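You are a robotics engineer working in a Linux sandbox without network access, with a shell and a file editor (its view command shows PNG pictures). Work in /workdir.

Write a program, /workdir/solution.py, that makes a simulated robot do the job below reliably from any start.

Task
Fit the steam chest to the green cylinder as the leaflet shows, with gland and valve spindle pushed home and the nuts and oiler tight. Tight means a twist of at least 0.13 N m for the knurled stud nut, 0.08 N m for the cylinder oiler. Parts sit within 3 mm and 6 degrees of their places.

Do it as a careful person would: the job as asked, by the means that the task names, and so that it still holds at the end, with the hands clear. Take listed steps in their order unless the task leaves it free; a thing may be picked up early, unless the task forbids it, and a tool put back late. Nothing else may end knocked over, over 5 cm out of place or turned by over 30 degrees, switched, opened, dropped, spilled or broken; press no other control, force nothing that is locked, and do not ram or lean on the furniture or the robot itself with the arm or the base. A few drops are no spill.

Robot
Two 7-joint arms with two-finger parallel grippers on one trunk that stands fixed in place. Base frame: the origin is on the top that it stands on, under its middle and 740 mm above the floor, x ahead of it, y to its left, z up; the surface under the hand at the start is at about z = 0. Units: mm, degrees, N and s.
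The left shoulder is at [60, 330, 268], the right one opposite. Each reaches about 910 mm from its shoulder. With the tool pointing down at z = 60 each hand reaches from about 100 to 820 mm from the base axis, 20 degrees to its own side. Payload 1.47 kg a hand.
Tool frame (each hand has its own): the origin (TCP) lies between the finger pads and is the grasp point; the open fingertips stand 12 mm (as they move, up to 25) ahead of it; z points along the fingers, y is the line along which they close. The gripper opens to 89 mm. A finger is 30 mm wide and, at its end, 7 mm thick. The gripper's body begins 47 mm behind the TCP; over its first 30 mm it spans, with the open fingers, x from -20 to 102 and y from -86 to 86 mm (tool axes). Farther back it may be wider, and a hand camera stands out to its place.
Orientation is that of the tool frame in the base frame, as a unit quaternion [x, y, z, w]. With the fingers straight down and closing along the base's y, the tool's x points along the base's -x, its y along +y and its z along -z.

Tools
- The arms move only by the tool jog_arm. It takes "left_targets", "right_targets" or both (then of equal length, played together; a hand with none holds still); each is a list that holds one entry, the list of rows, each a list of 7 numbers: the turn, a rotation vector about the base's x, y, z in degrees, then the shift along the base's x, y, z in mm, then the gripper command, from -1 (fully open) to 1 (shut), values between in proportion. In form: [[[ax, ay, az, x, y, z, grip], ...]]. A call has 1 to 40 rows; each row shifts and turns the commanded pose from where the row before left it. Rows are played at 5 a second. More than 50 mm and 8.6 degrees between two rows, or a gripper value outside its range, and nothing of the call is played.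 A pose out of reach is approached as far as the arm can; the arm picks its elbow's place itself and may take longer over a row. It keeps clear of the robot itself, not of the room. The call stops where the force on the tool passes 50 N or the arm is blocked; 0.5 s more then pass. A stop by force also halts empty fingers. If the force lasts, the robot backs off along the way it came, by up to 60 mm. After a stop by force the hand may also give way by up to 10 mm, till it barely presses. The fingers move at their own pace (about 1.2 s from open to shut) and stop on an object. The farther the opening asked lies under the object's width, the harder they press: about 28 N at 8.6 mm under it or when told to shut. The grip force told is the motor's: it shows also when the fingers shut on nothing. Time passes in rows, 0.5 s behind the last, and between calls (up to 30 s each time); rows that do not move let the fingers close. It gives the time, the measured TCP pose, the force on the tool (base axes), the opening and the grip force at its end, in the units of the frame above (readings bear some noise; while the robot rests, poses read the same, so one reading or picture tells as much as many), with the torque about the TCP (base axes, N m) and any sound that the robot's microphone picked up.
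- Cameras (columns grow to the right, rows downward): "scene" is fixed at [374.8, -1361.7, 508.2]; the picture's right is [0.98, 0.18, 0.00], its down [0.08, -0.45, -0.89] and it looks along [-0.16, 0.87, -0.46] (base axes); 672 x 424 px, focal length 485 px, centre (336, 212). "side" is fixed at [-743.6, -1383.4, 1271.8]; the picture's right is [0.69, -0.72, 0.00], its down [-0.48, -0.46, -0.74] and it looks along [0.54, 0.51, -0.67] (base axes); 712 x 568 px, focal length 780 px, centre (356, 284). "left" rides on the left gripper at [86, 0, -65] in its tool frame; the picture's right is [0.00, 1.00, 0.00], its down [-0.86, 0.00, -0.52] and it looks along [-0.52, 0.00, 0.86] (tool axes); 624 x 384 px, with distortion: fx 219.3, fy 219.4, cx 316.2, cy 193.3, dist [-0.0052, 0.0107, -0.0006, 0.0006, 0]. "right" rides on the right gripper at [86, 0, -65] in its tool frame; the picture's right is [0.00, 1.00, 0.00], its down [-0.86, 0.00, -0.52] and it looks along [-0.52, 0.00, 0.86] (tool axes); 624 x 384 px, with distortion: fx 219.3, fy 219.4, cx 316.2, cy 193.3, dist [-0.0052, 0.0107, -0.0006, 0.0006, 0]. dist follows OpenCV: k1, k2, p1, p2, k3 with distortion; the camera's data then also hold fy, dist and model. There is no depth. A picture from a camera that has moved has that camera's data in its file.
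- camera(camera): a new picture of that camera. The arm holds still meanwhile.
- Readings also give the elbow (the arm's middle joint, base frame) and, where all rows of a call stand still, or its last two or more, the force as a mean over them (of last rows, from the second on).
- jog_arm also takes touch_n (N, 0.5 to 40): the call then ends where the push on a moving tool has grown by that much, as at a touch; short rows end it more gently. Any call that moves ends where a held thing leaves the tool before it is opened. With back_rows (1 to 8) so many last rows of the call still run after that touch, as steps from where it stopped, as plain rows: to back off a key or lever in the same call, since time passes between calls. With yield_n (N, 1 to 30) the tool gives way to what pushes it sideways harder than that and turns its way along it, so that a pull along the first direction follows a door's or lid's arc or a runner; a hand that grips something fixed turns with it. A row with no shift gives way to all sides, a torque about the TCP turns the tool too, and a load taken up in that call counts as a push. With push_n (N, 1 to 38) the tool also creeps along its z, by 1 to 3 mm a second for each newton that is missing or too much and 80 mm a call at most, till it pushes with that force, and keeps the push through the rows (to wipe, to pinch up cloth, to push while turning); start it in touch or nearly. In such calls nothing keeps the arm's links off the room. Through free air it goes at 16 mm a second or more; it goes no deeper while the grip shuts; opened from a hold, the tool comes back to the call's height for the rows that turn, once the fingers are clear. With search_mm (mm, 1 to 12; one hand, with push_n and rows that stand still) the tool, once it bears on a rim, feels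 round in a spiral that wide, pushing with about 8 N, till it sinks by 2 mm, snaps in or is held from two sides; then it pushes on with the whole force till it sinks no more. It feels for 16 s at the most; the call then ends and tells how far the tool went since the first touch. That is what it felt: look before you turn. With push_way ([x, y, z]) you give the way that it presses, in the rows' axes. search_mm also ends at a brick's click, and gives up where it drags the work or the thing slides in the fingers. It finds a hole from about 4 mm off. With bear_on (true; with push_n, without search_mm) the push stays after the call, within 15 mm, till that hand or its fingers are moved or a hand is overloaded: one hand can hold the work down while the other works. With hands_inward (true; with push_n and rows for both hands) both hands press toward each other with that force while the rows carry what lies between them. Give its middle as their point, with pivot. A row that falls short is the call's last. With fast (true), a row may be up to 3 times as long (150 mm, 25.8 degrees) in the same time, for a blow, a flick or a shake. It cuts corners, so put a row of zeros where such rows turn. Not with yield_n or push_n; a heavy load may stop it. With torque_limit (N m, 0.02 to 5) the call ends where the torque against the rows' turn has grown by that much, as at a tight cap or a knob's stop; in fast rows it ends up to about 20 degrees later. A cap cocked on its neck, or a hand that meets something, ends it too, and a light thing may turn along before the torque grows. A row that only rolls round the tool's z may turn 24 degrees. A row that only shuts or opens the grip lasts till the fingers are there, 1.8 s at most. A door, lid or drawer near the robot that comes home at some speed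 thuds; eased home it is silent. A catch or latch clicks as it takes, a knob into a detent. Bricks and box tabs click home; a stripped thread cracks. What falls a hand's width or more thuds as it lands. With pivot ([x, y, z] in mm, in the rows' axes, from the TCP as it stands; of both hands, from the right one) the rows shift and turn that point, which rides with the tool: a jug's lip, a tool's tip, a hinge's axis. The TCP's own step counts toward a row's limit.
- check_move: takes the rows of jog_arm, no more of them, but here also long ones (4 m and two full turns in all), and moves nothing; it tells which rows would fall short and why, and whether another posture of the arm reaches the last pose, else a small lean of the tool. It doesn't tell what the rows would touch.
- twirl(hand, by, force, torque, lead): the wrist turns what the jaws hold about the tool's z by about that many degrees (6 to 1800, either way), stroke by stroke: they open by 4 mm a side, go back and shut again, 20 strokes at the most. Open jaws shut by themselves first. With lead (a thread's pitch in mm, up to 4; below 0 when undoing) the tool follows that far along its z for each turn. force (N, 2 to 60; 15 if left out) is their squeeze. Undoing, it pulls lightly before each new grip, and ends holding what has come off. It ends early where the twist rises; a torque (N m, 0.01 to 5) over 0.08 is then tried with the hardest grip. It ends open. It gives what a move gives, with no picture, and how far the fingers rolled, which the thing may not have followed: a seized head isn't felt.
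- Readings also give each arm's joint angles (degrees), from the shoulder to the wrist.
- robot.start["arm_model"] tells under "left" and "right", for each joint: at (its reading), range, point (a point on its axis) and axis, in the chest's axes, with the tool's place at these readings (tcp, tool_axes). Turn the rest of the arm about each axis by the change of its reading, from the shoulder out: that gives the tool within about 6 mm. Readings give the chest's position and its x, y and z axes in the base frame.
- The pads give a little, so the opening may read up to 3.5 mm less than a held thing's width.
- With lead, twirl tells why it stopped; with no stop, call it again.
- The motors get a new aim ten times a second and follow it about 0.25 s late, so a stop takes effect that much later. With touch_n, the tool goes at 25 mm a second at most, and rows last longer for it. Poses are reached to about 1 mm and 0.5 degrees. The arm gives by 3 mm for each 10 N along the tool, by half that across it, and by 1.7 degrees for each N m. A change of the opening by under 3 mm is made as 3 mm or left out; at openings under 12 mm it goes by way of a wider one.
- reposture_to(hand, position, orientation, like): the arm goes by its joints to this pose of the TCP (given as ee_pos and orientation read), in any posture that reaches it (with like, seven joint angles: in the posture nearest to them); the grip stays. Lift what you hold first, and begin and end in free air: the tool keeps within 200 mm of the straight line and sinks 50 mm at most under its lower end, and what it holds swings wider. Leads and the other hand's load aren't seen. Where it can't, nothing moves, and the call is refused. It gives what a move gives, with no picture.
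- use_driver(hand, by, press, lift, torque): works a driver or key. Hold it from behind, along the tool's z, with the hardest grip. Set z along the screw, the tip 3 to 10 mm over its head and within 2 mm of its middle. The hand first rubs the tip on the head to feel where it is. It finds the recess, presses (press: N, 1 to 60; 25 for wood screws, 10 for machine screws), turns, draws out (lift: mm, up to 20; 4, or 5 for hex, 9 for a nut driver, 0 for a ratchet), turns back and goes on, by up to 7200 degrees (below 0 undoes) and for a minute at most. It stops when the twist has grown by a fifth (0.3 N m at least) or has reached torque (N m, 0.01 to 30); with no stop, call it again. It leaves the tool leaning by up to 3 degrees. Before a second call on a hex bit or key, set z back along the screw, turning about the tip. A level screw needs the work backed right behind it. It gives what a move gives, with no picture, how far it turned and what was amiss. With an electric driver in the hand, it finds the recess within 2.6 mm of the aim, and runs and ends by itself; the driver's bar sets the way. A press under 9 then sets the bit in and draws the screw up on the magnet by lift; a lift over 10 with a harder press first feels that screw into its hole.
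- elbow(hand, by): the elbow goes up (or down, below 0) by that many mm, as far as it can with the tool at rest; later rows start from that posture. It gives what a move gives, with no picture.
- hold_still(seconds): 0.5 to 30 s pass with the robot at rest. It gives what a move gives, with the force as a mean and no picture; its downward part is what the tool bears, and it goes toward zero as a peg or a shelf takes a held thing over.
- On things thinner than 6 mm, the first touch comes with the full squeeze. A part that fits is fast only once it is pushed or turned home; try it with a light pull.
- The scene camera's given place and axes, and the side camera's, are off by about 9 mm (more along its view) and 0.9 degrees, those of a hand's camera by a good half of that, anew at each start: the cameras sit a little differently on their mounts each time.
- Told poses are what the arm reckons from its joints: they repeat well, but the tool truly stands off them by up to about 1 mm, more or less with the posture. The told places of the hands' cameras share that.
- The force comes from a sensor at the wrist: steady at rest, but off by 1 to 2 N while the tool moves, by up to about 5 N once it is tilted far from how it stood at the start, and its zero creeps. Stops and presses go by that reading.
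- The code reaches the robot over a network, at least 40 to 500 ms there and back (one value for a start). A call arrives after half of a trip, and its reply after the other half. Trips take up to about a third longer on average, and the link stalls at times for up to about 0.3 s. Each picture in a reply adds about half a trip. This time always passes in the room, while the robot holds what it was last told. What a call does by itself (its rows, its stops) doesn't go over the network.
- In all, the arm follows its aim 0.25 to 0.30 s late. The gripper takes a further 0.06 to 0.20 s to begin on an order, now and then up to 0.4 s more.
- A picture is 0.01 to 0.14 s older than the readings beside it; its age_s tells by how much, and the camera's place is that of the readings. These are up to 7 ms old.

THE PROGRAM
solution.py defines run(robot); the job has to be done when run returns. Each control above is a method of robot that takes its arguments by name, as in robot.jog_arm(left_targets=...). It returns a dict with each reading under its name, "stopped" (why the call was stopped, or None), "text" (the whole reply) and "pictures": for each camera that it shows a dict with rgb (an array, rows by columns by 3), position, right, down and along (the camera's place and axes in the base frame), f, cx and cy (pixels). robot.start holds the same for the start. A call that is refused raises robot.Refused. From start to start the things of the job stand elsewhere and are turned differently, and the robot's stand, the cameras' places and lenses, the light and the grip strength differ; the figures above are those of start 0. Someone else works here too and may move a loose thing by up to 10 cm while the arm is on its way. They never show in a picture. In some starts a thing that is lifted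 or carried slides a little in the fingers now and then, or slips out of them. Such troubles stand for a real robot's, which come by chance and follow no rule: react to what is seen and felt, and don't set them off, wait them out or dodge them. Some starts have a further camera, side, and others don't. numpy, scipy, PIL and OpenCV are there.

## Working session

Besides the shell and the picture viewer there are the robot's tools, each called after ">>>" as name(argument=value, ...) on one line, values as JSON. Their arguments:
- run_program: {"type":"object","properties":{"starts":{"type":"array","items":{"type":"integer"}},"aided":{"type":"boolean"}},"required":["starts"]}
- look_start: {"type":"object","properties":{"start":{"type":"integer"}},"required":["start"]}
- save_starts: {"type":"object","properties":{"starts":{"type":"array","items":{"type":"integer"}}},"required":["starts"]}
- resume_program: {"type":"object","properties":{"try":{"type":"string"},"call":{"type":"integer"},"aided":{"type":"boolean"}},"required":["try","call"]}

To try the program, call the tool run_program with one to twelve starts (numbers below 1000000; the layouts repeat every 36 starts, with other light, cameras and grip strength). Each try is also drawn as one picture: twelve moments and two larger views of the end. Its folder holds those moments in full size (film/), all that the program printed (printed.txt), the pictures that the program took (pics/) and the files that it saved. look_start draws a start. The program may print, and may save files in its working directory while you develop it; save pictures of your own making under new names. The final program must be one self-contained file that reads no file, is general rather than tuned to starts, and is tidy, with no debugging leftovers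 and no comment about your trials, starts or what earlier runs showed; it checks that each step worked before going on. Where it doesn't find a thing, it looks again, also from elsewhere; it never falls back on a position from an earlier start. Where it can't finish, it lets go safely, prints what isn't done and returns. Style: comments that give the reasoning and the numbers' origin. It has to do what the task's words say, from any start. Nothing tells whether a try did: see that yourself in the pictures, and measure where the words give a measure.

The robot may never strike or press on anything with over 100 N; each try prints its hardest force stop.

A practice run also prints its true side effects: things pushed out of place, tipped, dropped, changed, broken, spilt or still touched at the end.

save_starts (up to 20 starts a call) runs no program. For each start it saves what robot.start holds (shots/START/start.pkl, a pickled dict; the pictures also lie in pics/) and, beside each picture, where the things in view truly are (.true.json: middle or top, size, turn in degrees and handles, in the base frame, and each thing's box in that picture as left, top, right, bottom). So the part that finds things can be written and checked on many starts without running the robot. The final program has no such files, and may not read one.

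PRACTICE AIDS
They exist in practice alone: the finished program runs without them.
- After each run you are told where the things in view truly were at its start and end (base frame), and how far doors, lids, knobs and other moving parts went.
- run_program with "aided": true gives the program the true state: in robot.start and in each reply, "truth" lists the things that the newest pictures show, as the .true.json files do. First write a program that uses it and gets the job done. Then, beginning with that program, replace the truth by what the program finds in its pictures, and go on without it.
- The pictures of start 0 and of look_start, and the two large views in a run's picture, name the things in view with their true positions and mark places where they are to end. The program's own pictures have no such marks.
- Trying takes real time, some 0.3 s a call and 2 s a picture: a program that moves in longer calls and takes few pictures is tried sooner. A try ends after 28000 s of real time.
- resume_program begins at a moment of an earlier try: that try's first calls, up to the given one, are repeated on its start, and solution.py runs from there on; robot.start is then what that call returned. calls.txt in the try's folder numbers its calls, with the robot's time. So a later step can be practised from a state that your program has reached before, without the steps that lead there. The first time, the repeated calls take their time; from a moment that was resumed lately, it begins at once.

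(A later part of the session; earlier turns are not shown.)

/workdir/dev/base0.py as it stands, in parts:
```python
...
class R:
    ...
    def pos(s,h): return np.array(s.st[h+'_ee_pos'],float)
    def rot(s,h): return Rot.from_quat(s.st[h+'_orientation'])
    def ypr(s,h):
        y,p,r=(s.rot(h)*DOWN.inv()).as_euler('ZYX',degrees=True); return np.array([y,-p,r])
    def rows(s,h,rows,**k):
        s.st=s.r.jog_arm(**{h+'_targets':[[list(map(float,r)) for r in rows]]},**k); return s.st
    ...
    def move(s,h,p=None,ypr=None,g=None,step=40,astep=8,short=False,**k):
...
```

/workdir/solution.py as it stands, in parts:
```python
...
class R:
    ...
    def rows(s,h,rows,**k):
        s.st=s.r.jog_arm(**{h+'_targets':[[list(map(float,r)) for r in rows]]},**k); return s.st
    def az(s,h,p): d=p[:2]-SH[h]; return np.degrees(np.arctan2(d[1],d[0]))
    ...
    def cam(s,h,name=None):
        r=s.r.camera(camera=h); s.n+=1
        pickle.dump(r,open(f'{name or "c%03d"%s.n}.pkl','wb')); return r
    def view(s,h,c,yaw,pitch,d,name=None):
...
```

```bash
cd /workdir; cat runs/006*/printed.txt | cut -c1-420
```

```text
clock: 14.5
left_ee_pos: [301.9, 449.0, 330.2]
left_orientation: [0.574, 0.819, -0.002, 0.0]
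left_force: [-0.2, -0.3, 0.1]
left_wrist_torque: [0.04, -0.04, 0.0]
left_width: 88.7
left_grasp_force: 0.1
left_joint angles: [-39.4, -41.7, 8.8, 134.9, 5.9, 86.7, 76.7]
left_elbow: [-54.8, 225.0, 521.2]
right_ee_pos: [328.6, -499.0, 251.6]
right_orientation: [0.965, -0.261, -0.001, -0.003]
right_force: [0.0, 0.0, -0.3]
right_wrist_torque: [0.0, 0.01, 0.01]
right_width: 88.7
right_grasp_force: 0.0
right_joint angles: [4.8, -36.7, -30.5, 140.9, -18.2, 72.8, 15.5]
right_elbow: [-75.9, -368.0, 530.2]
right joints allow a turn about the tool's z of: [250.0, -250.0]
chest position: [-0.1, -0.3, 267.9]
chest axes: [[1.0, 0.0, 0.0], [0.0, 1.0, 0.0], [0.0, 0.0, 1.0]]
arr [328.6, -499.0, 251.6] [0.965, -0.261, -0.001, -0.003] 14.5 [0.0, 0.0, -0.3] 88.7
   cam [ 402.7 -543.6  315.9] [-0.4464  0.265  -0.8547] [-0.5034 -0.864  -0.005 ]
hold [328.7, -498.7, 251.5] [0.966, -0.26, 0.0, -0.003] 16.3 [0.1, 0.1, -0.3] 88.7
   cam [ 402.8 -543.3  315.9] [-0.4466  0.2645 -0.8547] [-0.5025 -0.8646 -0.005 ]
hold [328.7, -498.7, 251.5] [0.966, -0.26, 0.0, -0.003] 18.8 [0.0, 0.0, -0.3] 88.7
   cam [ 402.8 -543.3  315.9] [-0.4466  0.2645 -0.8547] [-0.5025 -0.8646 -0.005 ]
zero [328.7, -498.7, 251.5] [0.966, -0.26, 0.0, -0.003] 20.3 [-0.1, 0.1, -0.2] 88.7
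zero [328.7, -498.7, 251.5] [0.966, -0.26, 0.0, -0.003] 21.5 [0.0, -0.1, -0.4] 88.7
   cam [ 402.8 -543.3  315.9] [-0.4466  0.2645 -0.8547] [-0.5025 -0.8646 -0.005 ]
[0.3, 0, 0] [328.7, -498.7, 251.5] [0.966, -0.26, 0.0, -0.003] 23.1 [-0.1, 0.1, -0.3] 88.7
[0.3, 0, 0] [329.9, -498.6, 251.4] [0.966, -0.26, -0.001, -0.003] 24.1 [-0.1, 0.1, -0.3] 88.7
[0, 0.5, 0] [329.8, -498.6, 251.5] [0.966, -0.26, 0.0, -0.003] 25.3 [-0.1, 0.0, -0.3] 88.7
[0, -0.5, 0] [329.8, -498.6, 251.5] [0.966, -0.26, 0.0, -0.003] 26.4 [-0.1, 0.1, -0.3] 88.7
[0, 0, 1] [329.8, -498.6, 251.5] [0.966, -0.26, 0.0, -0.003] 27.4 [-0.1, 0.3, -0.2] 88.7
[0, 0, -1] [329.8, -498.6, 251.5] [0.966, -0.26, 0.0, -0.003] 28.5 [-0.2, 0.1, -0.3] 88.7
[1, 1, 0] [329.9, -497.8, 251.3] [0.966, -0.26, 0.0, -0.003] 29.6 [-0.1, 0.3, -0.3] 88.7
[-1, -1, 0] [329.6, -498.9, 251.4] [0.965, -0.261, 0.0, -0.003] 30.7 [-0.1, 0.2, -0.3] 88.7
[5, 0, 0] [334.3, -498.7, 251.2] [0.966, -0.26, 0.0, -0.002] 32.0 [-0.3, -0.3, -0.1] 88.7
[0, 5, 0] [334.4, -493.8, 251.1] [0.966, -0.26, 0.0, -0.003] 33.1 [0.0, 0.0, -0.5] 88.7
[0, 0, -5] [333.7, -493.8, 245.6] [0.965, -0.261, -0.001, -0.002] 34.2 [-0.1, 0.1, -0.4] 88.7
[0, 0, -30] [333.8, -493.6, 215.5] [0.965, -0.261, -0.002, -0.003] 35.3 [-0.4, 0.3, -0.3] 88.7
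[0, 0, -30] [334.1, -493.8, 185.6] [0.966, -0.26, -0.001, -0.003] 36.5 [0.0, 0.1, -0.3] 88.7
   cam [ 408.3 -538.4  250.7] [-0.4469  0.2644 -0.8546] [-0.5024 -0.8646 -0.0047]
[0, 0, 0.3] [334.2, -493.9, 185.9] [0.967, -0.255, -0.001, -0.003] 38.1 [0.1, -0.1, -0.3] 88.7
[0, 0, -0.3] [334.3, -493.8, 186.0] [0.966, -0.26, 0.0, -0.003] 39.3 [0.0, 0.1, -0.4] 88.7
[0.3, 0, 0] [334.3, -493.9, 185.9] [0.966, -0.26, 0.0, -0.003] 40.5 [0.0, -0.1, -0.3] 88.7
[0, 0.3, 0] [334.5, -493.8, 186.0] [0.966, -0.26, -0.005, -0.002] 41.6 [0.0, -0.1, -0.2] 88.7
[0, 0, 2] [334.4, -493.9, 185.8] [0.97, -0.244, -0.005, -0.002] 42.6 [0.2, 0.0, -0.2] 88.7
-0.5 [334.4, -493.9, 185.8] [0.97, -0.244, -0.005, -0.002] 44.1 [0.2, 0.1, -0.4] 66.8
0 [334.4, -493.9, 185.8] [0.97, -0.244, -0.005, -0.002] 45.6 [0.1, 0.0, -0.4] 44.9
0.5 [334.4, -493.9, 185.7] [0.97, -0.244, -0.005, -0.002] 47.1 [0.1, 0.0, -0.4] 21.9
0.8 [334.4, -493.9, 185.7] [0.97, -0.244, -0.005, -0.002] 48.4 [0.0, 0.1, -0.4] 8.0
1 [334.4, -493.9, 185.6] [0.97, -0.244, -0.005, -0.002] 49.8 [0.1, 0.1, -0.5] 0.0
-1 [334.4, -493.9, 185.5] [0.97, -0.244, -0.005, -0.002] 52.0 [0.2, 0.1, -0.4] 88.7
170 180 0 right hand would fall short: row 3 (row 3: joint 2, 4 at its end (1 is at the shoulder); short by 23.0 mm and 0.0 degrees; another posture of the arm reaches the last pose)
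170 180 15 every row is in reach
170 180 30 every row is in reach
170 135 0 right hand would fall short: row 3 (row 3: joint 2, 4 at its end (1 is at the shoulder); short by 23.0 mm and 0.0 degrees; another posture of the arm reaches the last pose)
170 90 0 right hand would fall short: row 3 (row 3: joint 2, 4 at its end (1 is at the shoulder); short by 21.0 mm and 0.0 degrees; another posture of the arm reaches the last pose)
170 90 20 every row is in reach
140 180 0 right hand would fall short: row 2, 3 (row 2: joint 2, 4 at its end (1 is at the shoulder); short by 9.0 mm and 0.0 degrees; another posture of the arm reaches the last pose)
140 180 15 every row is in reach
140 180 30 every row is in reach
140 135 0 right hand would fall short: row 2, 3 (row 2: joint 2, 4 at its end (1 is at the shoulder); short by 9.0 mm and 0.0 degrees; another posture of the arm reaches the last pose)
140 90 0 right hand would fall short: row 2, 3 (row 2: the arm would meet the robot's body; short by 23.0 mm and 0.0 degrees; no clear posture reaches the last pose from here; it does with the tool turned by [-3.0, 30.0, 0.0] degrees about the base axes)
140 90 20 every row is in reach
120 180 0 right hand would fall short: row 2, 3 (row 2: joint 2, 4 at its end (1 is at the shoulder); short by 25.0 mm and 0.0 degrees; no clear posture reaches the last pose from here; it does with the tool turned by [-1.0, 15.0, 0.0] degrees about the base axes)
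120 180 15 every row is in reach
120 180 30 every row is in reach
120 135 0 right hand would fall short: row 2, 3 (row 2: joint 2, 4 at its end (1 is at the shoulder); short by 25.0 mm and 0.0 degrees; another posture of the arm reaches the last pose)
120 90 0 right hand would fall short: row 2, 3 (row 2: the arm would meet the robot's body; short by 41.0 mm and 0.0 degrees; no clear posture reaches the last pose from here)
120 90 20 right hand would fall short: row 2, 3 (row 2: the arm would meet the robot's body; short by 12.0 mm and 0.0 degrees; no clear posture reaches the last pose from here)
100 180 0 right hand would fall short: row 2, 3 (row 2: joint 2, 4 at its end (1 is at the shoulder); short by 41.0 mm and 0.0 degrees; no clear posture reaches the last pose from here; it does with the tool turned by [-3.0, 30.0, 0.0] degrees about the base axes)
100 180 15 right hand would fall short: row 3 (row 3: the arm would meet the robot's body; short by 47.0 mm and 0.0 degrees; no clear posture reaches the last pose from here; it does with the tool turned by [-1.0, 15.0, 3.0] degrees about the base axes)
100 180 30 every row is in reach
100 135 0 right hand would fall short: row 2, 3 (row 2: joint 2, 4 at its end (1 is at the shoulder); short by 41.0 mm and 0.0 degrees; no clear posture reaches the last pose from here)
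100 90 0 right hand would fall short: row 2, 3 (row 2: the arm would meet the robot's body; short by 66.0 mm and 0.0 degrees; no clear posture reaches the last pose from here)
100 90 20 right hand would fall short: row 2, 3 (row 2: the arm would meet the robot's body; short by 33.0 mm and 0.0 degrees; no clear posture reaches the last pose from here)
84 180 0 right hand would fall short: row 2, 3 (row 2: joint 2, 4 at its end (1 is at the shoulder); short by 54.0 mm and 0.0 degrees; no clear posture reaches the last pose from here)
84 180 15 right hand would fall short: row 2, 3 (row 2: the arm would meet the robot's body; short by 20.0 mm and 0.0 degrees; no clear posture reaches the last pose from here; it does with the tool turned by [-2.0, 29.0, 5.0] degrees about the base axes)
84 180 30 right hand would fall short: row 2, 3 (row 2: the arm would meet the robot's body; short by 7.0 mm and 0.0 degrees; no clear posture reaches the last pose from here; it does with the tool turned by [10.0, -8.0, -7.0] degrees about the base axes)
84 135 0 right hand would fall short: row 2, 3 (row 2: joint 2, 4 at its end (1 is at the shoulder); short by 54.0 mm and 0.0 degrees; no clear posture reaches the last pose from here)
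84 90 0 right hand would fall short: row 2, 3 (row 2: the arm would meet the robot's body; short by 78.0 mm and 0.0 degrees; no clear posture reaches the last pose from here)
84 90 20 right hand would fall short: row 2, 3 (row 2: the arm would meet the robot's body; short by 50.0 mm and 0.0 degrees; no clear posture reaches the last pose from here)
{'stopped': None, 'text': "right hand would fall short: row 2, 3 (row 2: the arm would meet the robot's body; short by 50.0 mm and 0.0 degrees; no clear posture reaches the last pose from here)", 'right hand would fall short': "row 2, 3 (row 2: the arm would meet the robot's body; short by 50.0 mm and 0.0 degrees; no clear posture reaches the last pose from here)", 'pictures': {}}
```

```bash
cd /workdir; cat dev/base0.py > solution.py; cat >> solution.py <<'E'
def run(robot):
    b=R(robot); h='right'; np.set_printoptions(precision=2,suppress=True)
    b.move('left',[300,450,330],(-70,0))
    b.move(h,[296,15,250],(90,0))
    rng=np.random.default_rng(0)
    def step(d,n=1,**k):
        p=b.pos(h); q=b.rot(h); r=b.rows(h,[[0,0,0,*np.array(d)/n,-1]]*n,**k); print(np.array(d,float),b.pos(h)-p,(b.rot(h)*q.inv()).as_rotvec(degrees=True),b.pos(h),b.ypr(h),r['clock'])
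    print('updown')
    for k in range(3): step([0,0,-10]); step([0,0,-10]); step([0,0,10]); step([0,0,10])
    print('creep')
    for ax in range(3):
        for sg in (1,-1):
            for k in range(7): step(np.eye(3)[ax]*.3*sg)
    print('servo')
    for t in range(8):
        T=np.array([296,15,230])+rng.uniform(-8,8,3)
        print('T',T)
        for k in range(5): step(T-b.pos(h))
    print('servo desc')
    for t in range(6):
        T=np.array([296,15,260])+rng.uniform(-8,8,3)
        print('T',T)
        for k in range(5): step(T-b.pos(h)-[0,0,5*k],2)
E
```

```text
(no output)
```

>>> run_program(starts=[5])

```text
start 5: the program ran to its end; ended at 161 s after 126 calls; force stops 0; side effects: none; picture: runs/007_start5/film.png
truly, at the start (base frame, mm): copper gasket middle [208.0, 308.0, 21.0], turned -84.0 degrees; steam chest middle [375.0, 160.0, 13.0], turned -134.0 degrees; slide valve middle [186.0, 191.0, 11.0], turned 128.0 degrees; brass gland middle [337.0, -248.0, 10.0], turned 81.0 degrees; valve spindle middle [280.0, -324.0, 25.0], turned -91.0 degrees; copper gasket middle [303.0, 318.0, 21.0], turned -84.0 degrees; chest cover middle [332.0, -135.0, 13.0], turned -175.0 degrees; cylinder oiler middle [440.0, -246.0, 12.0], turned 30.0 degrees; knurled stud nut middle [471.0, -3.0, 6.0], turned 140.0 degrees; knurled stud nut middle [140.0, 20.0, 6.0], turned 61.0 degrees; knurled stud nut middle [409.0, 60.0, 6.0], turned -169.0 degrees; knurled stud nut middle [244.0, -230.0, 6.0], turned -122.0 degrees; green cylinder middle [296.0, -4.0, 65.0], turned -90.0 degrees; leaflet middle [610.0, 1.0, 133.0], turned -90.0 degrees; spindle rest middle [280.0, -327.0, 14.0], turned -91.0 degrees; gasket rack middle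 [255.0, 313.0, 10.0], turned -84.0 degrees
truly, at the end (base frame, mm): copper gasket middle [208.0, 308.0, 21.0], turned -84.0 degrees; steam chest middle [375.0, 160.0, 13.0], turned -134.0 degrees; slide valve middle [186.0, 191.0, 11.0], turned 128.0 degrees; brass gland middle [337.0, -248.0, 10.0], turned 81.0 degrees; valve spindle middle [280.0, -324.0, 25.0], turned -91.0 degrees; copper gasket middle [303.0, 318.0, 21.0], turned -84.0 degrees; chest cover middle [332.0, -135.0, 13.0], turned -175.0 degrees; cylinder oiler middle [440.0, -246.0, 12.0], turned 30.0 degrees; knurled stud nut middle [471.0, -3.0, 6.0], turned 140.0 degrees; knurled stud nut middle [140.0, 20.0, 6.0], turned 61.0 degrees; knurled stud nut middle [409.0, 60.0, 6.0], turned -169.0 degrees; knurled stud nut middle [244.0, -230.0, 6.0], turned -122.0 degrees; green cylinder middle [296.0, -4.0, 65.0], turned -90.0 degrees; steel spoke middle [256.0, 525.0, 22.0], turned 1.0 degrees; flanged axle bush middle [356.0, 580.0, 26.0], turned -90.0 degrees; steel spoke middle [256.0, 564.0, 22.0], turned 0.0 degrees
[-0.31 -0.53 -4.09] [-1.2 -0.9 -4. ] [ 0.08 -0.08 -0.  ] [302.8  17.6 257.5] [90.    0.16  0.  ] 130.8
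[ 0.89  0.37 -5.09] [ 1.1 -0.1 -4.7] [-0.08  0.08  0.  ] [303.9  17.5 252.8] [90.    0.08  0.08] 132.2
[-0.21  0.47 -5.39] [ 0.   0.8 -5.5] [0. 0. 0.] [303.9  18.3 247.3] [90.    0.08  0.08] 133.6
[-0.21 -0.33 -4.89] [ 0.5  0.4 -5.4] [ 0.08 -0.08 -0.  ] [304.4  18.7 241.9] [90.    0.16  0.  ] 134.8
T [299.02  13.22 254.16]
[-5.38 -5.48 12.26] [-6.  -6.1 13. ] [0. 0. 0.] [298.4  12.6 254.9] [90.    0.16  0.  ] 136.2
[ 0.62  0.62 -5.74] [ 0.3  0.6 -6. ] [-0.08  0.08  0.  ] [298.7  13.2 248.9] [90.    0.08  0.08] 137.5
[ 0.32  0.02 -4.74] [ 0.3  0.3 -5.1] [ 0.08 -0.08 -0.  ] [299.   13.5 243.8] [90.    0.16  0.  ] 138.8
[ 0.02 -0.28 -4.64] [ 0.3  0.1 -4.5] [-0.08  0.08  0.  ] [299.3  13.6 239.3] [90.    0.08  0.08] 140.2
[-0.28 -0.38 -5.14] [-0.3 -1.  -5.4] [0. 0. 0.] [299.   12.6 233.9] [90.    0.08  0.08] 141.5
T [299.54  15.41 256.96]
[ 0.54  2.81 23.06] [ 0.4  3.1 23.3] [ 0.08 -0.08 -0.  ] [299.4  15.7 257.2] [90.    0.16  0.  ] 142.8
[ 0.14 -0.29 -5.24] [ 0.5 -0.7 -5.5] [-0.08  0.08  0.  ] [299.9  15.  251.7] [90.    0.08  0.08] 144.1
[-0.36  0.41 -4.74] [ 0.1  0.7 -4.3] [ 0.08 -0.08 -0.  ] [300.   15.7 247.4] [90.    0.16  0.  ] 145.4
[-0.46 -0.29 -5.44] [-1.   0.4 -5.5] [-0.08  0.08  0.  ] [299.   16.1 241.9] [90.    0.08  0.08] 146.7
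[ 0.54 -0.69 -4.94] [ 0.9 -1.2 -5.2] [0. 0. 0.] [299.9  14.9 236.7] [90.    0.08  0.08] 148.0
T [295.77  21.23 266.94]
[-4.13  6.33 30.24] [-4.2  6.  30.5] [ 0.08 -0.08 -0.  ] [295.7  20.9 267.2] [90.    0.16  0.  ] 149.3
[ 0.07  0.33 -5.26] [-0.5  0.8 -5.4] [0. 0. 0.] [295.2  21.7 261.8] [90.    0.16  0.  ] 150.6
[ 0.57 -0.47 -4.86] [ 1.  -0.2 -4.4] [-0.08  0.08  0.  ] [296.2  21.5 257.4] [90.    0.08  0.08] 151.9
[-0.43 -0.27 -5.46] [-0.1 -0.1 -5.8] [0. 0. 0.] [296.1  21.4 251.6] [90.    0.08  0.08] 153.2
[-0.33 -0.17 -4.66] [-0.5 -0.4 -4.8] [0. 0. 0.] [295.6  21.  246.8] [90.    0.08  0.08] 154.5
T [293.72  16.14 257.15]
[-1.88 -4.86 10.35] [-1.9 -5.3 11. ] [ 0.08 -0.08 -0.  ] [293.7  15.7 257.8] [90.    0.16  0.  ] 155.8
[ 0.02  0.44 -5.65] [-0.5  0.9 -6. ] [-0.08  0.08  0.  ] [293.2  16.6 251.8] [90.    0.08  0.08] 157.1
[ 0.52 -0.46 -4.65] [ 1.  -0.3 -4.6] [0. 0. 0.] [294.2  16.3 247.2] [90.    0.08  0.08] 158.3
[-0.48 -0.16 -5.05] [ 0.   0.2 -5.4] [ 0.08 -0.08 -0.  ] [294.2  16.5 241.8] [90.    0.16  0.  ] 159.7
[-0.48 -0.36 -4.65] [-1.  -1.1 -4.6] [-0.08  0.08  0.  ] [293.2  15.4 237.2] [90.    0.08  0.08] 161.0
```

```bash
cd /workdir; cat runs/007*/printed.txt | tr -s ' ' | cut -c1-120
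```

```text
updown
[ 0. 0. -10.] [ 0.2 0.1 -10.4] [-0.08 0.08 0.16] [297.6 16. 240.4] [90. -0.08 0.24] 17.0
[ 0. 0. -10.] [ 0.3 -0.4 -9.6] [ 0.08 -0.08 -0. ] [297.9 15.6 230.8] [90. -0. 0.16] 18.1
[ 0. 0. 10.] [-0.5 0.4 10. ] [0. 0. 0.] [297.4 16. 240.8] [90. -0. 0.16] 19.2
[ 0. 0. 10.] [-0.2 -0.4 9.7] [ 0.08 -0.08 -0. ] [297.2 15.6 250.5] [90. 0.08 0.08] 20.3
[ 0. 0. -10.] [ 0.4 0.3 -9.9] [ 0.08 -0.08 -0. ] [297.6 15.9 240.6] [90. 0.16 0. ] 21.5
[ 0. 0. -10.] [ -0.2 0.3 -10. ] [-0.08 0.08 0. ] [297.4 16.2 230.6] [90. 0.08 0.08] 22.6
[ 0. 0. 10.] [-0.3 -0.4 9.7] [ 0.08 -0.08 -0. ] [297.1 15.8 240.3] [90. 0.16 0. ] 23.7
[ 0. 0. 10.] [ 1. -0.2 10.3] [0. 0. 0.] [298.1 15.6 250.6] [90. 0.16 0. ] 24.8
[ 0. 0. -10.] [ -1. 0.6 -10.2] [0. 0. 0.] [297.1 16.2 240.4] [90. 0.16 0. ] 25.9
[ 0. 0. -10.] [ 0.3 -0.4 -9.4] [-0.08 0.08 0. ] [297.4 15.8 231. ] [90. 0.08 0.08] 27.0
[ 0. 0. 10.] [ 0.7 -0.4 9.2] [ 0.08 -0.08 -0. ] [298.1 15.4 240.2] [90. 0.16 0. ] 28.1
[ 0. 0. 10.] [-0.2 -0.1 10.5] [0. 0. 0.] [297.9 15.3 250.7] [90. 0.16 0. ] 29.1
creep
[0.3 0. 0. ] [-0.1 0.3 -0.1] [0. 0. 0.] [297.8 15.6 250.6] [90. 0.16 0. ] 30.2
[0.3 0. 0. ] [0. 0. 0.1] [0. 0. 0.] [297.8 15.6 250.7] [90. 0.16 0. ] 31.3
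[0.3 0. 0. ] [ 1.2 -0.2 0. ] [0. 0. 0.] [299. 15.4 250.7] [90. 0.16 0. ] 32.4
[0.3 0. 0. ] [-0.1 0.1 -0.1] [0. 0. 0.] [298.9 15.5 250.6] [90. 0.16 0. ] 33.5
[0.3 0. 0. ] [0. 0. 0.] [0. 0. 0.] [298.9 15.5 250.6] [90. 0.16 0. ] 34.6
[0.3 0. 0. ] [0. 0. 0.] [0. 0. 0.] [298.9 15.5 250.6] [90. 0.16 0. ] 35.7
[0.3 0. 0. ] [ 0.9 -0.1 0. ] [0. 0. 0.] [299.8 15.4 250.6] [90. 0.16 0. ] 36.8
[-0.3 -0. -0. ] [-0.1 0.1 0. ] [0. 0. 0.] [299.7 15.5 250.6] [90. 0.16 0. ] 37.9
[-0.3 -0. -0. ] [-1. 0. 0.] [0. 0. 0.] [298.7 15.5 250.6] [90. 0.16 0. ] 39.2
[-0.3 -0. -0. ] [ 0.1 -0.1 0.1] [0. 0. 0.] [298.8 15.4 250.7] [90. 0.16 0. ] 40.2
[-0.3 -0. -0. ] [0. 0. 0.] [0. 0. 0.] [298.8 15.4 250.7] [90. 0.16 0. ] 41.3
[-0.3 -0. -0. ] [0. 0. 0.] [0. 0. 0.] [298.8 15.4 250.7] [90. 0.16 0. ] 42.4
[-0.3 -0. -0. ] [-1. 0.1 -0.2] [0. 0. 0.] [297.8 15.5 250.5] [90. 0.16 0. ] 43.5
[-0.3 -0. -0. ] [0. 0. 0.] [0. 0. 0.] [297.8 15.5 250.5] [90. 0.16 0. ] 44.7
[0. 0.3 0. ] [0. 0. 0.] [0. 0. 0.] [297.8 15.5 250.5] [90. 0.16 0. ] 45.8
[0. 0.3 0. ] [0.2 1.2 0.1] [0. 0. 0.] [298. 16.7 250.6] [90. 0.16 0. ] 46.9
[0. 0.3 0. ] [ 0.1 -0.1 0. ] [0. 0. 0.] [298.1 16.6 250.6] [90. 0.16 0. ] 48.0
[0. 0.3 0. ] [0. 0. 0.] [0. 0. 0.] [298.1 16.6 250.6] [90. 0.16 0. ] 49.1
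[0. 0.3 0. ] [0. 0.8 0. ] [0. 0. 0.] [298.1 17.4 250.6] [90. 0.16 0. ] 50.3
[0. 0.3 0. ] [0. 0. 0.] [0. 0. 0.] [298.1 17.4 250.6] [90. 0.16 0. ] 51.4
[0. 0.3 0. ] [0. 0. 0.] [0. 0. 0.] [298.1 17.4 250.6] [90. 0.16 0. ] 52.5
[-0. -0.3 -0. ] [0. 0. 0.] [0. 0. 0.] [298.1 17.4 250.6] [90. 0.16 0. ] 53.6
[-0. -0.3 -0. ] [0. 0. 0.] [0. 0. 0.] [298.1 17.4 250.6] [90. 0.16 0. ] 54.7
[-0. -0.3 -0. ] [0. 0. 0.] [0. 0. 0.] [298.1 17.4 250.6] [90. 0.16 0. ] 55.9
[-0. -0.3 -0. ] [-0.2 -0.8 -0.1] [0. 0. 0.] [297.9 16.6 250.5] [90. 0.16 0. ] 57.0
[-0. -0.3 -0. ] [0. 0. 0.] [0. 0. 0.] [297.9 16.6 250.5] [90. 0.16 0. ] 58.1
[-0. -0.3 -0. ] [0. 0. 0.] [0. 0. 0.] [297.9 16.6 250.5] [90. 0.16 0. ] 59.2
[-0. -0.3 -0. ] [-0.1 -1.1 0.1] [0. 0. 0.] [297.8 15.5 250.6] [90. 0.16 0. ] 60.3
[0. 0. 0.3] [-0.1 0. 0. ] [0. 0. 0.] [297.7 15.5 250.6] [90. 0.16 0. ] 61.4
[0. 0. 0.3] [0.2 0. 0.8] [0. 0. 0.] [297.9 15.5 251.4] [90. 0.16 0. ] 62.5
[0. 0. 0.3] [ 0. -0.1 0. ] [0. 0. 0.] [297.9 15.4 251.4] [90. 0.16 0. ] 63.6
[0. 0. 0.3] [0. 0. 0.] [0. 0. 0.] [297.9 15.4 251.4] [90. 0.16 0. ] 64.8
[0. 0. 0.3] [0. 0.1 1. ] [0. 0. 0.] [297.9 15.5 252.4] [90. 0.16 0. ] 65.8
[0. 0. 0.3] [0. 0. 0.] [0. 0. 0.] [297.9 15.5 252.4] [90. 0.16 0. ] 66.9
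[0. 0. 0.3] [0. 0.1 0. ] [0. 0. 0.] [297.9 15.6 252.4] [90. 0.16 0. ] 68.0
[-0. -0. -0.3] [ 0. -0.1 0. ] [0. 0. 0.] [297.9 15.5 252.4] [90. 0.16 0. ] 69.1
[-0. -0. -0.3] [0. 0.1 0. ] [0. 0. 0.] [297.9 15.6 252.4] [90. 0.16 0. ] 70.2
[-0. -0. -0.3] [0. 0. 0.] [0. 0. 0.] [297.9 15.6 252.4] [90. 0.16 0. ] 71.3
[-0. -0. -0.3] [ 0. -0.1 -1.2] [-0.08 0.08 0. ] [297.9 15.5 251.2] [90. 0.08 0.08] 72.4
[-0. -0. -0.3] [0.1 0.1 0.1] [ 0.08 -0.08 -0. ] [298. 15.6 251.3] [90. 0.16 0. ] 73.5
[-0. -0. -0.3] [0. 0. 0.] [0. 0. 0.] [298. 15.6 251.3] [90. 0.16 0. ] 74.6
[-0. -0. -0.3] [-0.3 0.1 -1. ] [-0.08 0.08 0. ] [297.7 15.7 250.3] [90. 0.08 0.08] 75.7
servo
T [298.19 11.32 222.66]
[ 0.49 -4.38 -27.64] [ 0.6 -4.1 -27.4] [-0. -0. 0.08] [298.3 11.6 222.9] [90.08 0.08 0.08] 76.8
[-0.11 -0.28 -0.24] [ 0.1 -0.3 0.1] [ 0.08 -0.08 -0.08] [298.4 11.3 223. ] [90. 0.16 0. ] 77.9
[-0.21 0.02 -0.34] [0. 0. 0.] [0. 0. 0.] [298.4 11.3 223. ] [90. 0.16 0. ] 79.0
[-0.21 0.02 -0.34] [-1.1 0.4 -0.9] [0. 0. 0.] [297.3 11.7 222.1] [90. 0.16 0. ] 80.2
[ 0.89 -0.38 0.56] [ 1.3 -1.3 1.1] [0. 0. 0.] [298.6 10.4 223.2] [90. 0.16 0. ] 81.2
T [288.26 20.01 236.6 ]
[-10.34 9.61 13.4 ] [-10.2 9.9 13.5] [0. 0. 0.] [288.4 20.3 236.7] [90. 0.16 0. ] 82.3
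[-0.14 -0.29 -0.1 ] [ 0.2 0. -0.3] [0. 0. 0.] [288.6 20.3 236.4] [90. 0.16 0. ] 83.4
[-0.34 -0.29 0.2 ] [-1.1 -1.1 -0.1] [-0.08 0.08 0. ] [287.5 19.2 236.3] [90. 0.08 0.08] 84.5
[0.76 0.81 0.3 ] [1.2 0.9 0.2] [ 0.08 -0.08 -0. ] [288.7 20.1 236.5] [90. 0.16 0. ] 85.6
[-0.44 -0.09 0.1 ] [-0.1 -0.1 -0.1] [0. 0. 0.] [288.6 20. 236.4] [90. 0.16 0. ] 86.7
T [297.71 18.67 230.7 ]
[ 9.11 -1.33 -5.7 ] [ 8.5 -0.6 -5.2] [-0.08 0.08 0. ] [297.1 19.4 231.2] [90. 0.08 0.08] 87.8
[ 0.61 -0.73 -0.5 ] [ 0.7 -1.4 -1.3] [0. 0. 0.] [297.8 18. 229.9] [90. 0.08 0.08] 88.8
[-0.09 0.67 0.8 ] [0.2 1.3 1.3] [ 0.08 -0.08 -0. ] [298. 19.3 231.2] [90. 0.16 0. ] 90.0
[-0.29 -0.63 -0.5 ] [-0.3 -1.1 -0.2] [0. 0. 0.] [297.7 18.2 231. ] [90. 0.16 0. ] 91.1
[ 0.01 0.47 -0.3 ] [ 0.2 1. -1.3] [-0.08 0.08 0. ] [297.9 19.2 229.7] [90. 0.08 0.08] 92.2
T [302.96 20.05 222.04]
[ 5.06 0.85 -7.66] [ 4.7 0.7 -7. ] [0. 0. 0.] [302.6 19.9 222.7] [90. 0.08 0.08] 93.3
[ 0.36 0.15 -0.66] [ 1. 0. -1.] [0. 0. 0.] [303.6 19.9 221.7] [90. 0.08 0.08] 94.3
[-0.64 0.15 0.34] [-1.4 0.1 1.2] [ 0.08 -0.08 -0. ] [302.2 20. 222.9] [90. 0.16 0. ] 95.4
[ 0.76 0.05 -0.86] [ 1.3 -0.1 -1.2] [-0.08 0.08 0. ] [303.5 19.9 221.7] [90. 0.08 0.08] 96.5
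[-0.54 0.15 0.34] [-1. 1.5 0. ] [ 0.08 -0.08 -0. ] [302.5 21.4 221.7] [90. 0.16 0. ] 97.6
T [301.72 7.54 233.67]
[ -0.78 -13.86 11.97] [ -0.7 -14.9 11.8] [0. 0. 0.] [301.8 6.5 233.5] [90. 0.16 0. ] 98.7
[-0.08 1.04 0.17] [-0.1 1.5 0.1] [0. 0. 0.] [301.7 8. 233.6] [90. 0.16 0. ] 99.8
[ 0.02 -0.46 0.07] [ 0.1 -1. 0. ] [0. 0. 0.] [301.8 7. 233.6] [90. 0.16 0. ] 100.9
[-0.08 0.54 0.07] [-0.1 0.9 1.1] [0. 0. 0.] [301.7 7.9 234.7] [90. 0.16 0. ] 102.0
[ 0.02 -0.36 -1.03] [ 0.2 0. -1.4] [0. 0. 0.] [301.9 7.9 233.3] [90. 0.16 0. ] 103.3
T [290.81 20.81 230.66]
[-11.09 12.91 -2.64] [-11.1 12.4 -2.3] [0. 0. 0.] [290.8 20.3 231. ] [90. 0.16 0. ] 104.5
[ 0.01 0.51 -0.34] [-0.1 -0.1 -0.2] [0. 0. 0.] [290.7 20.2 230.8] [90. 0.16 0. ] 105.6
[ 0.11 0.61 -0.14] [ 0.2 1.4 -1.1] [-0.08 0.08 0. ] [290.9 21.6 229.7] [90. 0.08 0.08] 106.7
[-0.09 -0.79 0.96] [-0.1 -1.3 1. ] [ 0.08 -0.08 -0. ] [290.8 20.3 230.7] [90. 0.16 0. ] 107.8
[ 0.01 0.51 -0.04] [ 0. 0.1 -0.1] [0. 0. 0.] [290.8 20.4 230.6] [90. 0.16 0. ] 108.9
T [292.8 13.76 222.45]
[ 2. -6.64 -8.15] [ 1.5 -5.8 -7.5] [-0.08 0.08 0. ] [292.3 14.6 223.1] [90. 0.08 0.08] 110.2
[ 0.5 -0.84 -0.65] [ 1.4 -1.5 -1.3] [0. 0. 0.] [293.7 13.1 221.8] [90. 0.08 0.08] 111.3
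[-0.9 0.66 0.65] [-1.3 1.2 1.3] [ 0.08 -0.08 -0. ] [292.4 14.3 223.1] [90. 0.16 0. ] 112.3
[ 0.4 -0.54 -0.65] [ 0.1 -0.1 -0.1] [0. 0. 0.] [292.5 14.2 223. ] [90. 0.16 0. ] 113.4
[ 0.3 -0.44 -0.55] [-0.3 -0.8 -1. ] [0. 0. 0.] [292.2 13.4 222. ] [90. 0.16 0. ] 114.6
T [289.99 17.73 232.36]
[-2.21 4.33 10.36] [-1.9 3.7 10.5] [-0. -0. 0.08] [290.3 17.1 232.5] [90.08 0.16 -0. ] 115.7
[-0.31 0.63 -0.14] [0.5 1.2 0.3] [ 0. 0. -0.08] [290.8 18.3 232.8] [90. 0.16 0. ] 116.8
[-0.81 -0.57 -0.44] [-1.2 -0.1 -1.3] [0. 0. 0.] [289.6 18.2 231.5] [90. 0.16 0. ] 117.9
[ 0.39 -0.47 0.86] [-0.1 -1. 1.1] [-0.08 0.08 0. ] [289.5 17.2 232.6] [90. 0.08 0.08] 119.0
[ 0.49 0.53 -0.24] [ 1. -0.1 0.2] [ 0.08 -0.08 -0. ] [290.5 17.1 232.8] [90. 0.16 0. ] 120.1
servo desc
T [297.85 13.14 267.96]
[ 7.35 -3.96 35.16] [ 7.5 -4. 35.1] [0. 0. 0.] [298. 13.1 267.9] [90. 0.16 0. ] 121.4
[-0.15 0.04 -4.94] [-0.2 0.6 -3.8] [0. 0. 0.] [297.8 13.7 264.1] [90. 0.16 0. ] 123.4
[ 0.05 -0.56 -6.14] [ 0. -0.1 -7. ] [-0.08 0.08 0. ] [297.8 13.6 257.1] [90. 0.08 0.08] 124.7
[ 0.05 -0.46 -4.14] [ 0. -0.8 -4. ] [ 0.08 -0.08 -0. ] [297.8 12.8 253.1] [90. 0.16 0. ] 126.0
[ 0.05 0.34 -5.14] [-0.4 -0.1 -5.1] [-0.08 0.08 0. ] [297.4 12.7 248. ] [90. 0.08 0.08] 127.4
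T [303.69 17.97 262.41]
[ 6.29 5.27 14.41] [ 6.6 5.8 13.5] [0. 0. 0.] [304. 18.5 261.5] [90. 0.08 0.08] 129.5
[-0.31 -0.53 -4.09] [-1.2 -0.9 -4. ] [ 0.08 -0.08 -0. ] [302.8 17.6 257.5] [90. 0.16 0. ] 130.8
[ 0.89 0.37 -5.09] [ 1.1 -0.1 -4.7] [-0.08 0.08 0. ] [303.9 17.5 252.8] [90. 0.08 0.08] 132.2
[-0.21 0.47 -5.39] [ 0. 0.8 -5.5] [0. 0. 0.] [303.9 18.3 247.3] [90. 0.08 0.08] 133.6
[-0.21 -0.33 -4.89] [ 0.5 0.4 -5.4] [ 0.08 -0.08 -0. ] [304.4 18.7 241.9] [90. 0.16 0. ] 134.8
T [299.02 13.22 254.16]
[-5.38 -5.48 12.26] [-6. -6.1 13. ] [0. 0. 0.] [298.4 12.6 254.9] [90. 0.16 0. ] 136.2
[ 0.62 0.62 -5.74] [ 0.3 0.6 -6. ] [-0.08 0.08 0. ] [298.7 13.2 248.9] [90. 0.08 0.08] 137.5
[ 0.32 0.02 -4.74] [ 0.3 0.3 -5.1] [ 0.08 -0.08 -0. ] [299. 13.5 243.8] [90. 0.16 0. ] 138.8
[ 0.02 -0.28 -4.64] [ 0.3 0.1 -4.5] [-0.08 0.08 0. ] [299.3 13.6 239.3] [90. 0.08 0.08] 140.2
[-0.28 -0.38 -5.14] [-0.3 -1. -5.4] [0. 0. 0.] [299. 12.6 233.9] [90. 0.08 0.08] 141.5
T [299.54 15.41 256.96]
[ 0.54 2.81 23.06] [ 0.4 3.1 23.3] [ 0.08 -0.08 -0. ] [299.4 15.7 257.2] [90. 0.16 0. ] 142.8
[ 0.14 -0.29 -5.24] [ 0.5 -0.7 -5.5] [-0.08 0.08 0. ] [299.9 15. 251.7] [90. 0.08 0.08] 144.1
[-0.36 0.41 -4.74] [ 0.1 0.7 -4.3] [ 0.08 -0.08 -0. ] [300. 15.7 247.4] [90. 0.16 0. ] 145.4
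[-0.46 -0.29 -5.44] [-1. 0.4 -5.5] [-0.08 0.08 0. ] [299. 16.1 241.9] [90. 0.08 0.08] 146.7
[ 0.54 -0.69 -4.94] [ 0.9 -1.2 -5.2] [0. 0. 0.] [299.9 14.9 236.7] [90. 0.08 0.08] 148.0
T [295.77 21.23 266.94]
[-4.13 6.33 30.24] [-4.2 6. 30.5] [ 0.08 -0.08 -0. ] [295.7 20.9 267.2] [90. 0.16 0. ] 149.3
[ 0.07 0.33 -5.26] [-0.5 0.8 -5.4] [0. 0. 0.] [295.2 21.7 261.8] [90. 0.16 0. ] 150.6
[ 0.57 -0.47 -4.86] [ 1. -0.2 -4.4] [-0.08 0.08 0. ] [296.2 21.5 257.4] [90. 0.08 0.08] 151.9
[-0.43 -0.27 -5.46] [-0.1 -0.1 -5.8] [0. 0. 0.] [296.1 21.4 251.6] [90. 0.08 0.08] 153.2
[-0.33 -0.17 -4.66] [-0.5 -0.4 -4.8] [0. 0. 0.] [295.6 21. 246.8] [90. 0.08 0.08] 154.5
T [293.72 16.14 257.15]
[-1.88 -4.86 10.35] [-1.9 -5.3 11. ] [ 0.08 -0.08 -0. ] [293.7 15.7 257.8] [90. 0.16 0. ] 155.8
[ 0.02 0.44 -5.65] [-0.5 0.9 -6. ] [-0.08 0.08 0. ] [293.2 16.6 251.8] [90. 0.08 0.08] 157.1
[ 0.52 -0.46 -4.65] [ 1. -0.3 -4.6] [0. 0. 0.] [294.2 16.3 247.2] [90. 0.08 0.08] 158.3
[-0.48 -0.16 -5.05] [ 0. 0.2 -5.4] [ 0.08 -0.08 -0. ] [294.2 16.5 241.8] [90. 0.16 0. ] 159.7
[-0.48 -0.36 -4.65] [-1. -1.1 -4.6] [-0.08 0.08 0. ] [293.2 15.4 237.2] [90. 0.08 0.08] 161.0
```

```bash
cd /workdir; cat > dev/base1.py <<'E'
import numpy as np, cv2, pickle, time
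from scipy.spatial.transform import Rotation as Rot
np.set_printoptions(precision=2,suppress=True,linewidth=160)
DOWN=Rot.from_quat([0,1,0,0])
SH={'left':np.array([60,330.]),'right':np.array([60,-330.])}
def ori(yaw=0,pitch=0,roll=0):
    return Rot.from_euler('ZYX',[yaw,-pitch,roll],degrees=True)*DOWN
def wrap(a): return (a+180)%360-180
def tip(w): return np.sqrt(55**2-(w/2-9)**2)-30.04
def gcmd(w): return float(np.clip(1-2*w/89,-1,1))
class R:
    def __init__(s,robot,h,g=-1):
        s.r=robot; s.h=h; s.st=robot.start; s.g=g; s.n=0; s.k=1
        if h+'_ee_pos' not in s.st: s.st=robot.hold_still(seconds=.5)
        s.p=s.pos(); s.q=s.rot()
    def pos(s): return np.array(s.st[s.h+'_ee_pos'],float)
    def rot(s): return Rot.from_quat(s.st[s.h+'_orientation'])
    def ypr(s,q=None):
        y,p,r=((s.q if q is None else q)*DOWN.inv()).as_euler('ZYX',degrees=True); return np.array([y,-p,r])
    def rows(s,rows,**k):
        s.st=s.r.jog_arm(**{s.h+'_targets':[[list(map(float,r)) for r in rows]]},**k)
        d=0
        for r in rows: s.q=Rot.from_rotvec(r[:3],degrees=True)*s.q; s.p=s.p+r[3:6]; d+=np.linalg.norm(r[3:6])+np.linalg.norm(r[:3])
        s.err=s.pos()-s.p
        if d>120 or s.st['stopped'] or k.get('push_n') or np.abs(s.err).max()>1.5: s.k=0
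        s.k+=1; s.p=s.p+s.err/s.k; s.q=Rot.from_rotvec((s.rot()*s.q.inv()).as_rotvec()/s.k)*s.q
        return s.st
    def sync(s,st): s.st=st; s.p=s.pos(); s.q=s.rot(); s.k=1; return st
    def az(s,p): d=p[:2]-SH[s.h]; return np.degrees(np.arctan2(d[1],d[0]))
    def move(s,p=None,ypr=None,g=None,step=40,astep=8,short=False,**k):
        if g is not None: s.g=g
        p0=s.p.copy(); a0=s.ypr()
        p=p0 if p is None else np.array(p,float)
        a=a0.copy() if ypr is None else np.array(list(ypr)+[0]*(3-len(ypr)),float)
        j7=s.st[s.h+'_joint angles'][6]*(1 if s.h=='right' else -1)
        if short or ypr is None or abs(wrap(a[0]-a0[0]))<10: a[0]=a0[0]+wrap(a[0]-a0[0])
        else:
            u0=a0[0]-s.az(p0); u0=180-j7+wrap(u0-(180-j7))
            u1=(a[0]-s.az(p))%360
            a[0]=a0[0]+u1-u0+s.az(p)-s.az(p0)
        n=max(1,int(np.ceil(max(np.linalg.norm(p-p0)/step,np.abs(a-a0).sum()/astep))))
        rows=[]
        for i in range(n):
            w=(ori(*(a0+(a-a0)*(i+1)/n))*ori(*(a0+(a-a0)*i/n)).inv()).as_rotvec(degrees=True)
            rows.append([*w,*((p-p0)/n),s.g])
        for i in range(0,n,40): s.rows(rows[i:i+40],**k)
        return s.st
    def grip(s,w): s.g=gcmd(w); s.rows([[0,0,0,0,0,0,s.g]]); s.show('grip %.0f'%w)
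    def show(s,tag,name=None):
        r=s.st; h=s.h
        extra=[l for l in r['text'].split('\n') if not l.startswith(('left','right','chest','clock'))]
        print(tag,s.pos(),s.ypr(s.rot()),'F',r[h+'_force'],'T',r[h+'_wrist_torque'],'w',r[h+'_width'],r[h+'_grasp_force'],'t',r['clock'],r['stopped'],extra)
        if name: print('     ',[(t['centre'],t['yaw'],t['tilt']) for t in s.cam(tag.replace(' ','_')).get('truth',[]) if name in t['name']])
    def cam(s,name=None):
        r=s.r.camera(camera=s.h); s.n+=1; r['st']={k:v for k,v in s.st.items() if k!='pictures'}
        pickle.dump(r,open(f'{name or "c%03d"%s.n}.pkl','wb')); return r
    def over(s,p,ypr,z=200):
        s.move([*s.p[:2],max(z,s.p[2])]); s.move([*p[:2],z],ypr); s.move(p,ypr); s.move(np.array(p)+[0,0,3],ypr); s.move(p,ypr)
E
cat dev/base1.py > solution.py; cat >> solution.py <<'E'
C=np.array([296.2,15.0,78])
def plate(b,nm,p,yaw,zt,seat,H):
    # zt: finger tips above the part's underside
    z=p[2]+zt+tip(58)
    b.g=gcmd(74); b.over([*p[:2],z+40],(yaw,0)); b.show(nm+' hover',nm)
    b.move([*p[:2],z],(yaw,0),step=15); b.grip(48); b.show(nm+' held',nm)
    b.move([*p[:2],z+40],step=20)
    top=130+zt+tip(58)
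    b.over([*C[:2],top+8],(90,0)); b.show(nm+' above',nm)
    b.move([*C[:2],top-6],(90,0),step=2,touch_n=6); b.show(nm+' on')
    b.move([*C[:2],seat+max(zt,0)+tip(58)-1],step=5,touch_n=8); b.show(nm+' down',nm)
    b.grip(72); b.move([*C[:2],200]); b.show(nm+' done',nm)
def run(robot):
    r=R(robot,'right'); r.move([330,-450,300],(120,0))
    b=R(robot,'left'); b.sync(r.st)
    plate(b,'gasket',[303.5,318.3,20],96.6,-4,78,2)
    p=[186.3,191.2]; z=3+tip(28)
    b.g=gcmd(48); b.over([*p,z+40],(128,0)); b.show('valve hover','valve')
    b.move([*p,z],(128,0),step=15); b.grip(18); b.show('valve held','valve')
    b.over([*C[:2],z+78+30],(90,0)); b.show('valve above','valve')
    b.move([*C[:2],z+77],(90,0),step=4,touch_n=4); b.show('valve down'); b.grip(44); b.move([*C[:2],200]); b.show('valve done','valve')
    plate(b,'chest',[375.3,160.3,0],46,8,80,26)
E
```

```text
(no output)
```

>>> run_program(starts=[5], aided=true)

```text
start 5: the program ran to its end; ended at 95 s after 64 calls; force stops 0; side effects: none; picture: runs/008_start5/film.png
truly, at the start (base frame, mm): copper gasket middle [208.0, 308.0, 21.0], turned -84.0 degrees; steam chest middle [375.0, 160.0, 13.0], turned -134.0 degrees; slide valve middle [186.0, 191.0, 11.0], turned 128.0 degrees; brass gland middle [337.0, -248.0, 10.0], turned 81.0 degrees; valve spindle middle [280.0, -324.0, 25.0], turned -91.0 degrees; copper gasket middle [303.0, 318.0, 21.0], turned -84.0 degrees; chest cover middle [332.0, -135.0, 13.0], turned -175.0 degrees; cylinder oiler middle [440.0, -246.0, 12.0], turned 30.0 degrees; knurled stud nut middle [471.0, -3.0, 6.0], turned 140.0 degrees; knurled stud nut middle [140.0, 20.0, 6.0], turned 61.0 degrees; knurled stud nut middle [409.0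, 60.0, 6.0], turned -169.0 degrees; knurled stud nut middle [244.0, -230.0, 6.0], turned -122.0 degrees; green cylinder middle [296.0, -4.0, 65.0], turned -90.0 degrees; leaflet middle [610.0, 1.0, 133.0], turned -90.0 degrees; spindle rest middle [280.0, -327.0, 14.0], turned -91.0 degrees; gasket rack middle [255.0, 313.0, 10.0], turned -84.0 degrees
truly, at the end (base frame, mm): copper gasket middle [208.0, 308.0, 21.0], turned -84.0 degrees; steam chest middle [296.0, 15.0, 114.0], turned -90.0 degrees; slide valve middle [292.0, 17.0, 91.0], turned 93.0 degrees; brass gland middle [337.0, -248.0, 10.0], turned 81.0 degrees; valve spindle middle [280.0, -324.0, 25.0], turned -91.0 degrees; copper gasket middle [296.0, 15.0, 79.0], turned -90.0 degrees; chest cover middle [332.0, -135.0, 13.0], turned -175.0 degrees; cylinder oiler middle [440.0, -246.0, 12.0], turned 30.0 degrees; knurled stud nut middle [471.0, -3.0, 6.0], turned 140.0 degrees; knurled stud nut middle [140.0, 20.0, 6.0], turned 61.0 degrees; knurled stud nut middle [409.0, 60.0, 6.0], turned -169.0 degrees; knurled stud nut middle [244.0, -230.0, 6.0], turned -122.0 degrees; green cylinder middle [296.0, -4.0, 65.0], turned -90.0 degrees; spindle rest middle [280.0, -327.0, 14.0], turned -91.0 degrees; leaflet middle [610.0, 1.0, 133.0], turned -90.0 degrees; gasket rack middle [255.0, 313.0, 10.0], turned -84.0 degrees
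 28.4 26.0 t 60.6 None []
      [([296.0, 15.0, 123.0], 90.0, 0), ([280.0, -324.0, 25.0], -91.0, 15)]
valve down [295.9  14.9 140. ] [89.84 -0.16 -0.  ] F [0.0, -0.8, 2.2] T [0.07, 0.0, -0.01] w 28.4 25.8 t 62.3 stopped in row 2 (left hand): the force on the tool changed by as much as was asked; the commanded pose now lies on the row's line, as far along as the tool got ["stopped in row 2 (left hand): the force on the tool changed by as much as was asked; the commanded pose now lies on the row's line, as far along as the tool got"]
grip 44 [296.   15.4 139.7] [90.32  0.4  -0.08] F [0.1, 0.0, 0.2] T [0.0, 0.0, -0.01] w 44.0 0.1 t 63.8 None []
valve done [296.1  16.4 199.4] [90.32  0.32 -0.16] F [0.0, -0.1, 0.0] T [0.02, -0.01, -0.01] w 44.0 0.0 t 65.0 None []
      [([293.0, 17.0, 90.0], 93.0, 4), ([280.0, -324.0, 25.0], -91.0, 15)]
chest hover [376.  159.8  69.7] [46.01 -0.35 -0.23] F [-0.1, -0.2, 0.0] T [0.02, -0.02, -0.01] w 74.0 0.1 t 73.2 None []
      [([375.0, 160.0, 13.0], -134.0, 0), ([332.0, -135.0, 13.0], -175.0, 0)]
grip 48 [375.4 160.4  29. ] [46.01  0.15  0.06] F [-0.5, 1.1, 0.9] T [-0.06, -0.11, 0.05] w 58.0 25.5 t 77.1 None []
chest held [375.4 160.4  29. ] [46.01  0.15  0.06] F [-0.5, 1.1, 0.9] T [-0.06, -0.11, 0.05] w 58.0 25.5 t 77.1 None []
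      [([375.0, 160.0, 13.0], -134.0, 0), ([332.0, -135.0, 13.0], -175.0, 0)]
chest above [296.6  14.7 166.7] [89.92 -0.08  0.24] F [-0.2, -0.3, -6.2] T [0.04, -0.04, -0.01] w 58.0 24.9 t 86.4 None []
      [([297.0, 14.0, 151.0], -90.0, 0), ([332.0, -135.0, 13.0], -175.0, 0)]
chest on [296.4  15.1 152.6] [89.92 -0.16  0.32] F [-0.3, -0.4, -6.0] T [0.05, -0.05, 0.0] w 58.0 25.5 t 89.2 None []
chest down [296.4  15.1 141.7] [89.92 -0.    0.16] F [-0.4, 0.3, -5.8] T [-0.02, -0.04, 0.02] w 58.0 25.4 t 90.9 stopped in row 4 (left hand): the force on the tool changed by as much as was asked; the commanded pose now lies on the row's line, as far along as the tool got ["stopped in row 4 (left hand): the force on the tool changed by as much as was asked; the commanded pose now lies on the row's line, as far along as the tool got"]
      [([297.0, 14.0, 126.0], -90.0, 0), ([332.0, -135.0, 13.0], -175.0, 0)]
grip 72 [296.5  15.1 141.9] [89.92 -0.08  0.24] F [0.1, -0.3, 0.2] T [0.06, 0.01, -0.01] w 71.6 0.0 t 92.9 None []
chest done [295.8  14.8 200.5] [89.92 -0.24  0.24] F [0.1, -0.4, 0.1] T [0.06, 0.02, 0.0] w 71.6 0.0 t 94.2 None []
      [([296.0, 15.0, 114.0], -90.0, 3), ([332.0, -135.0, 13.0], -175.0, 0)]
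```

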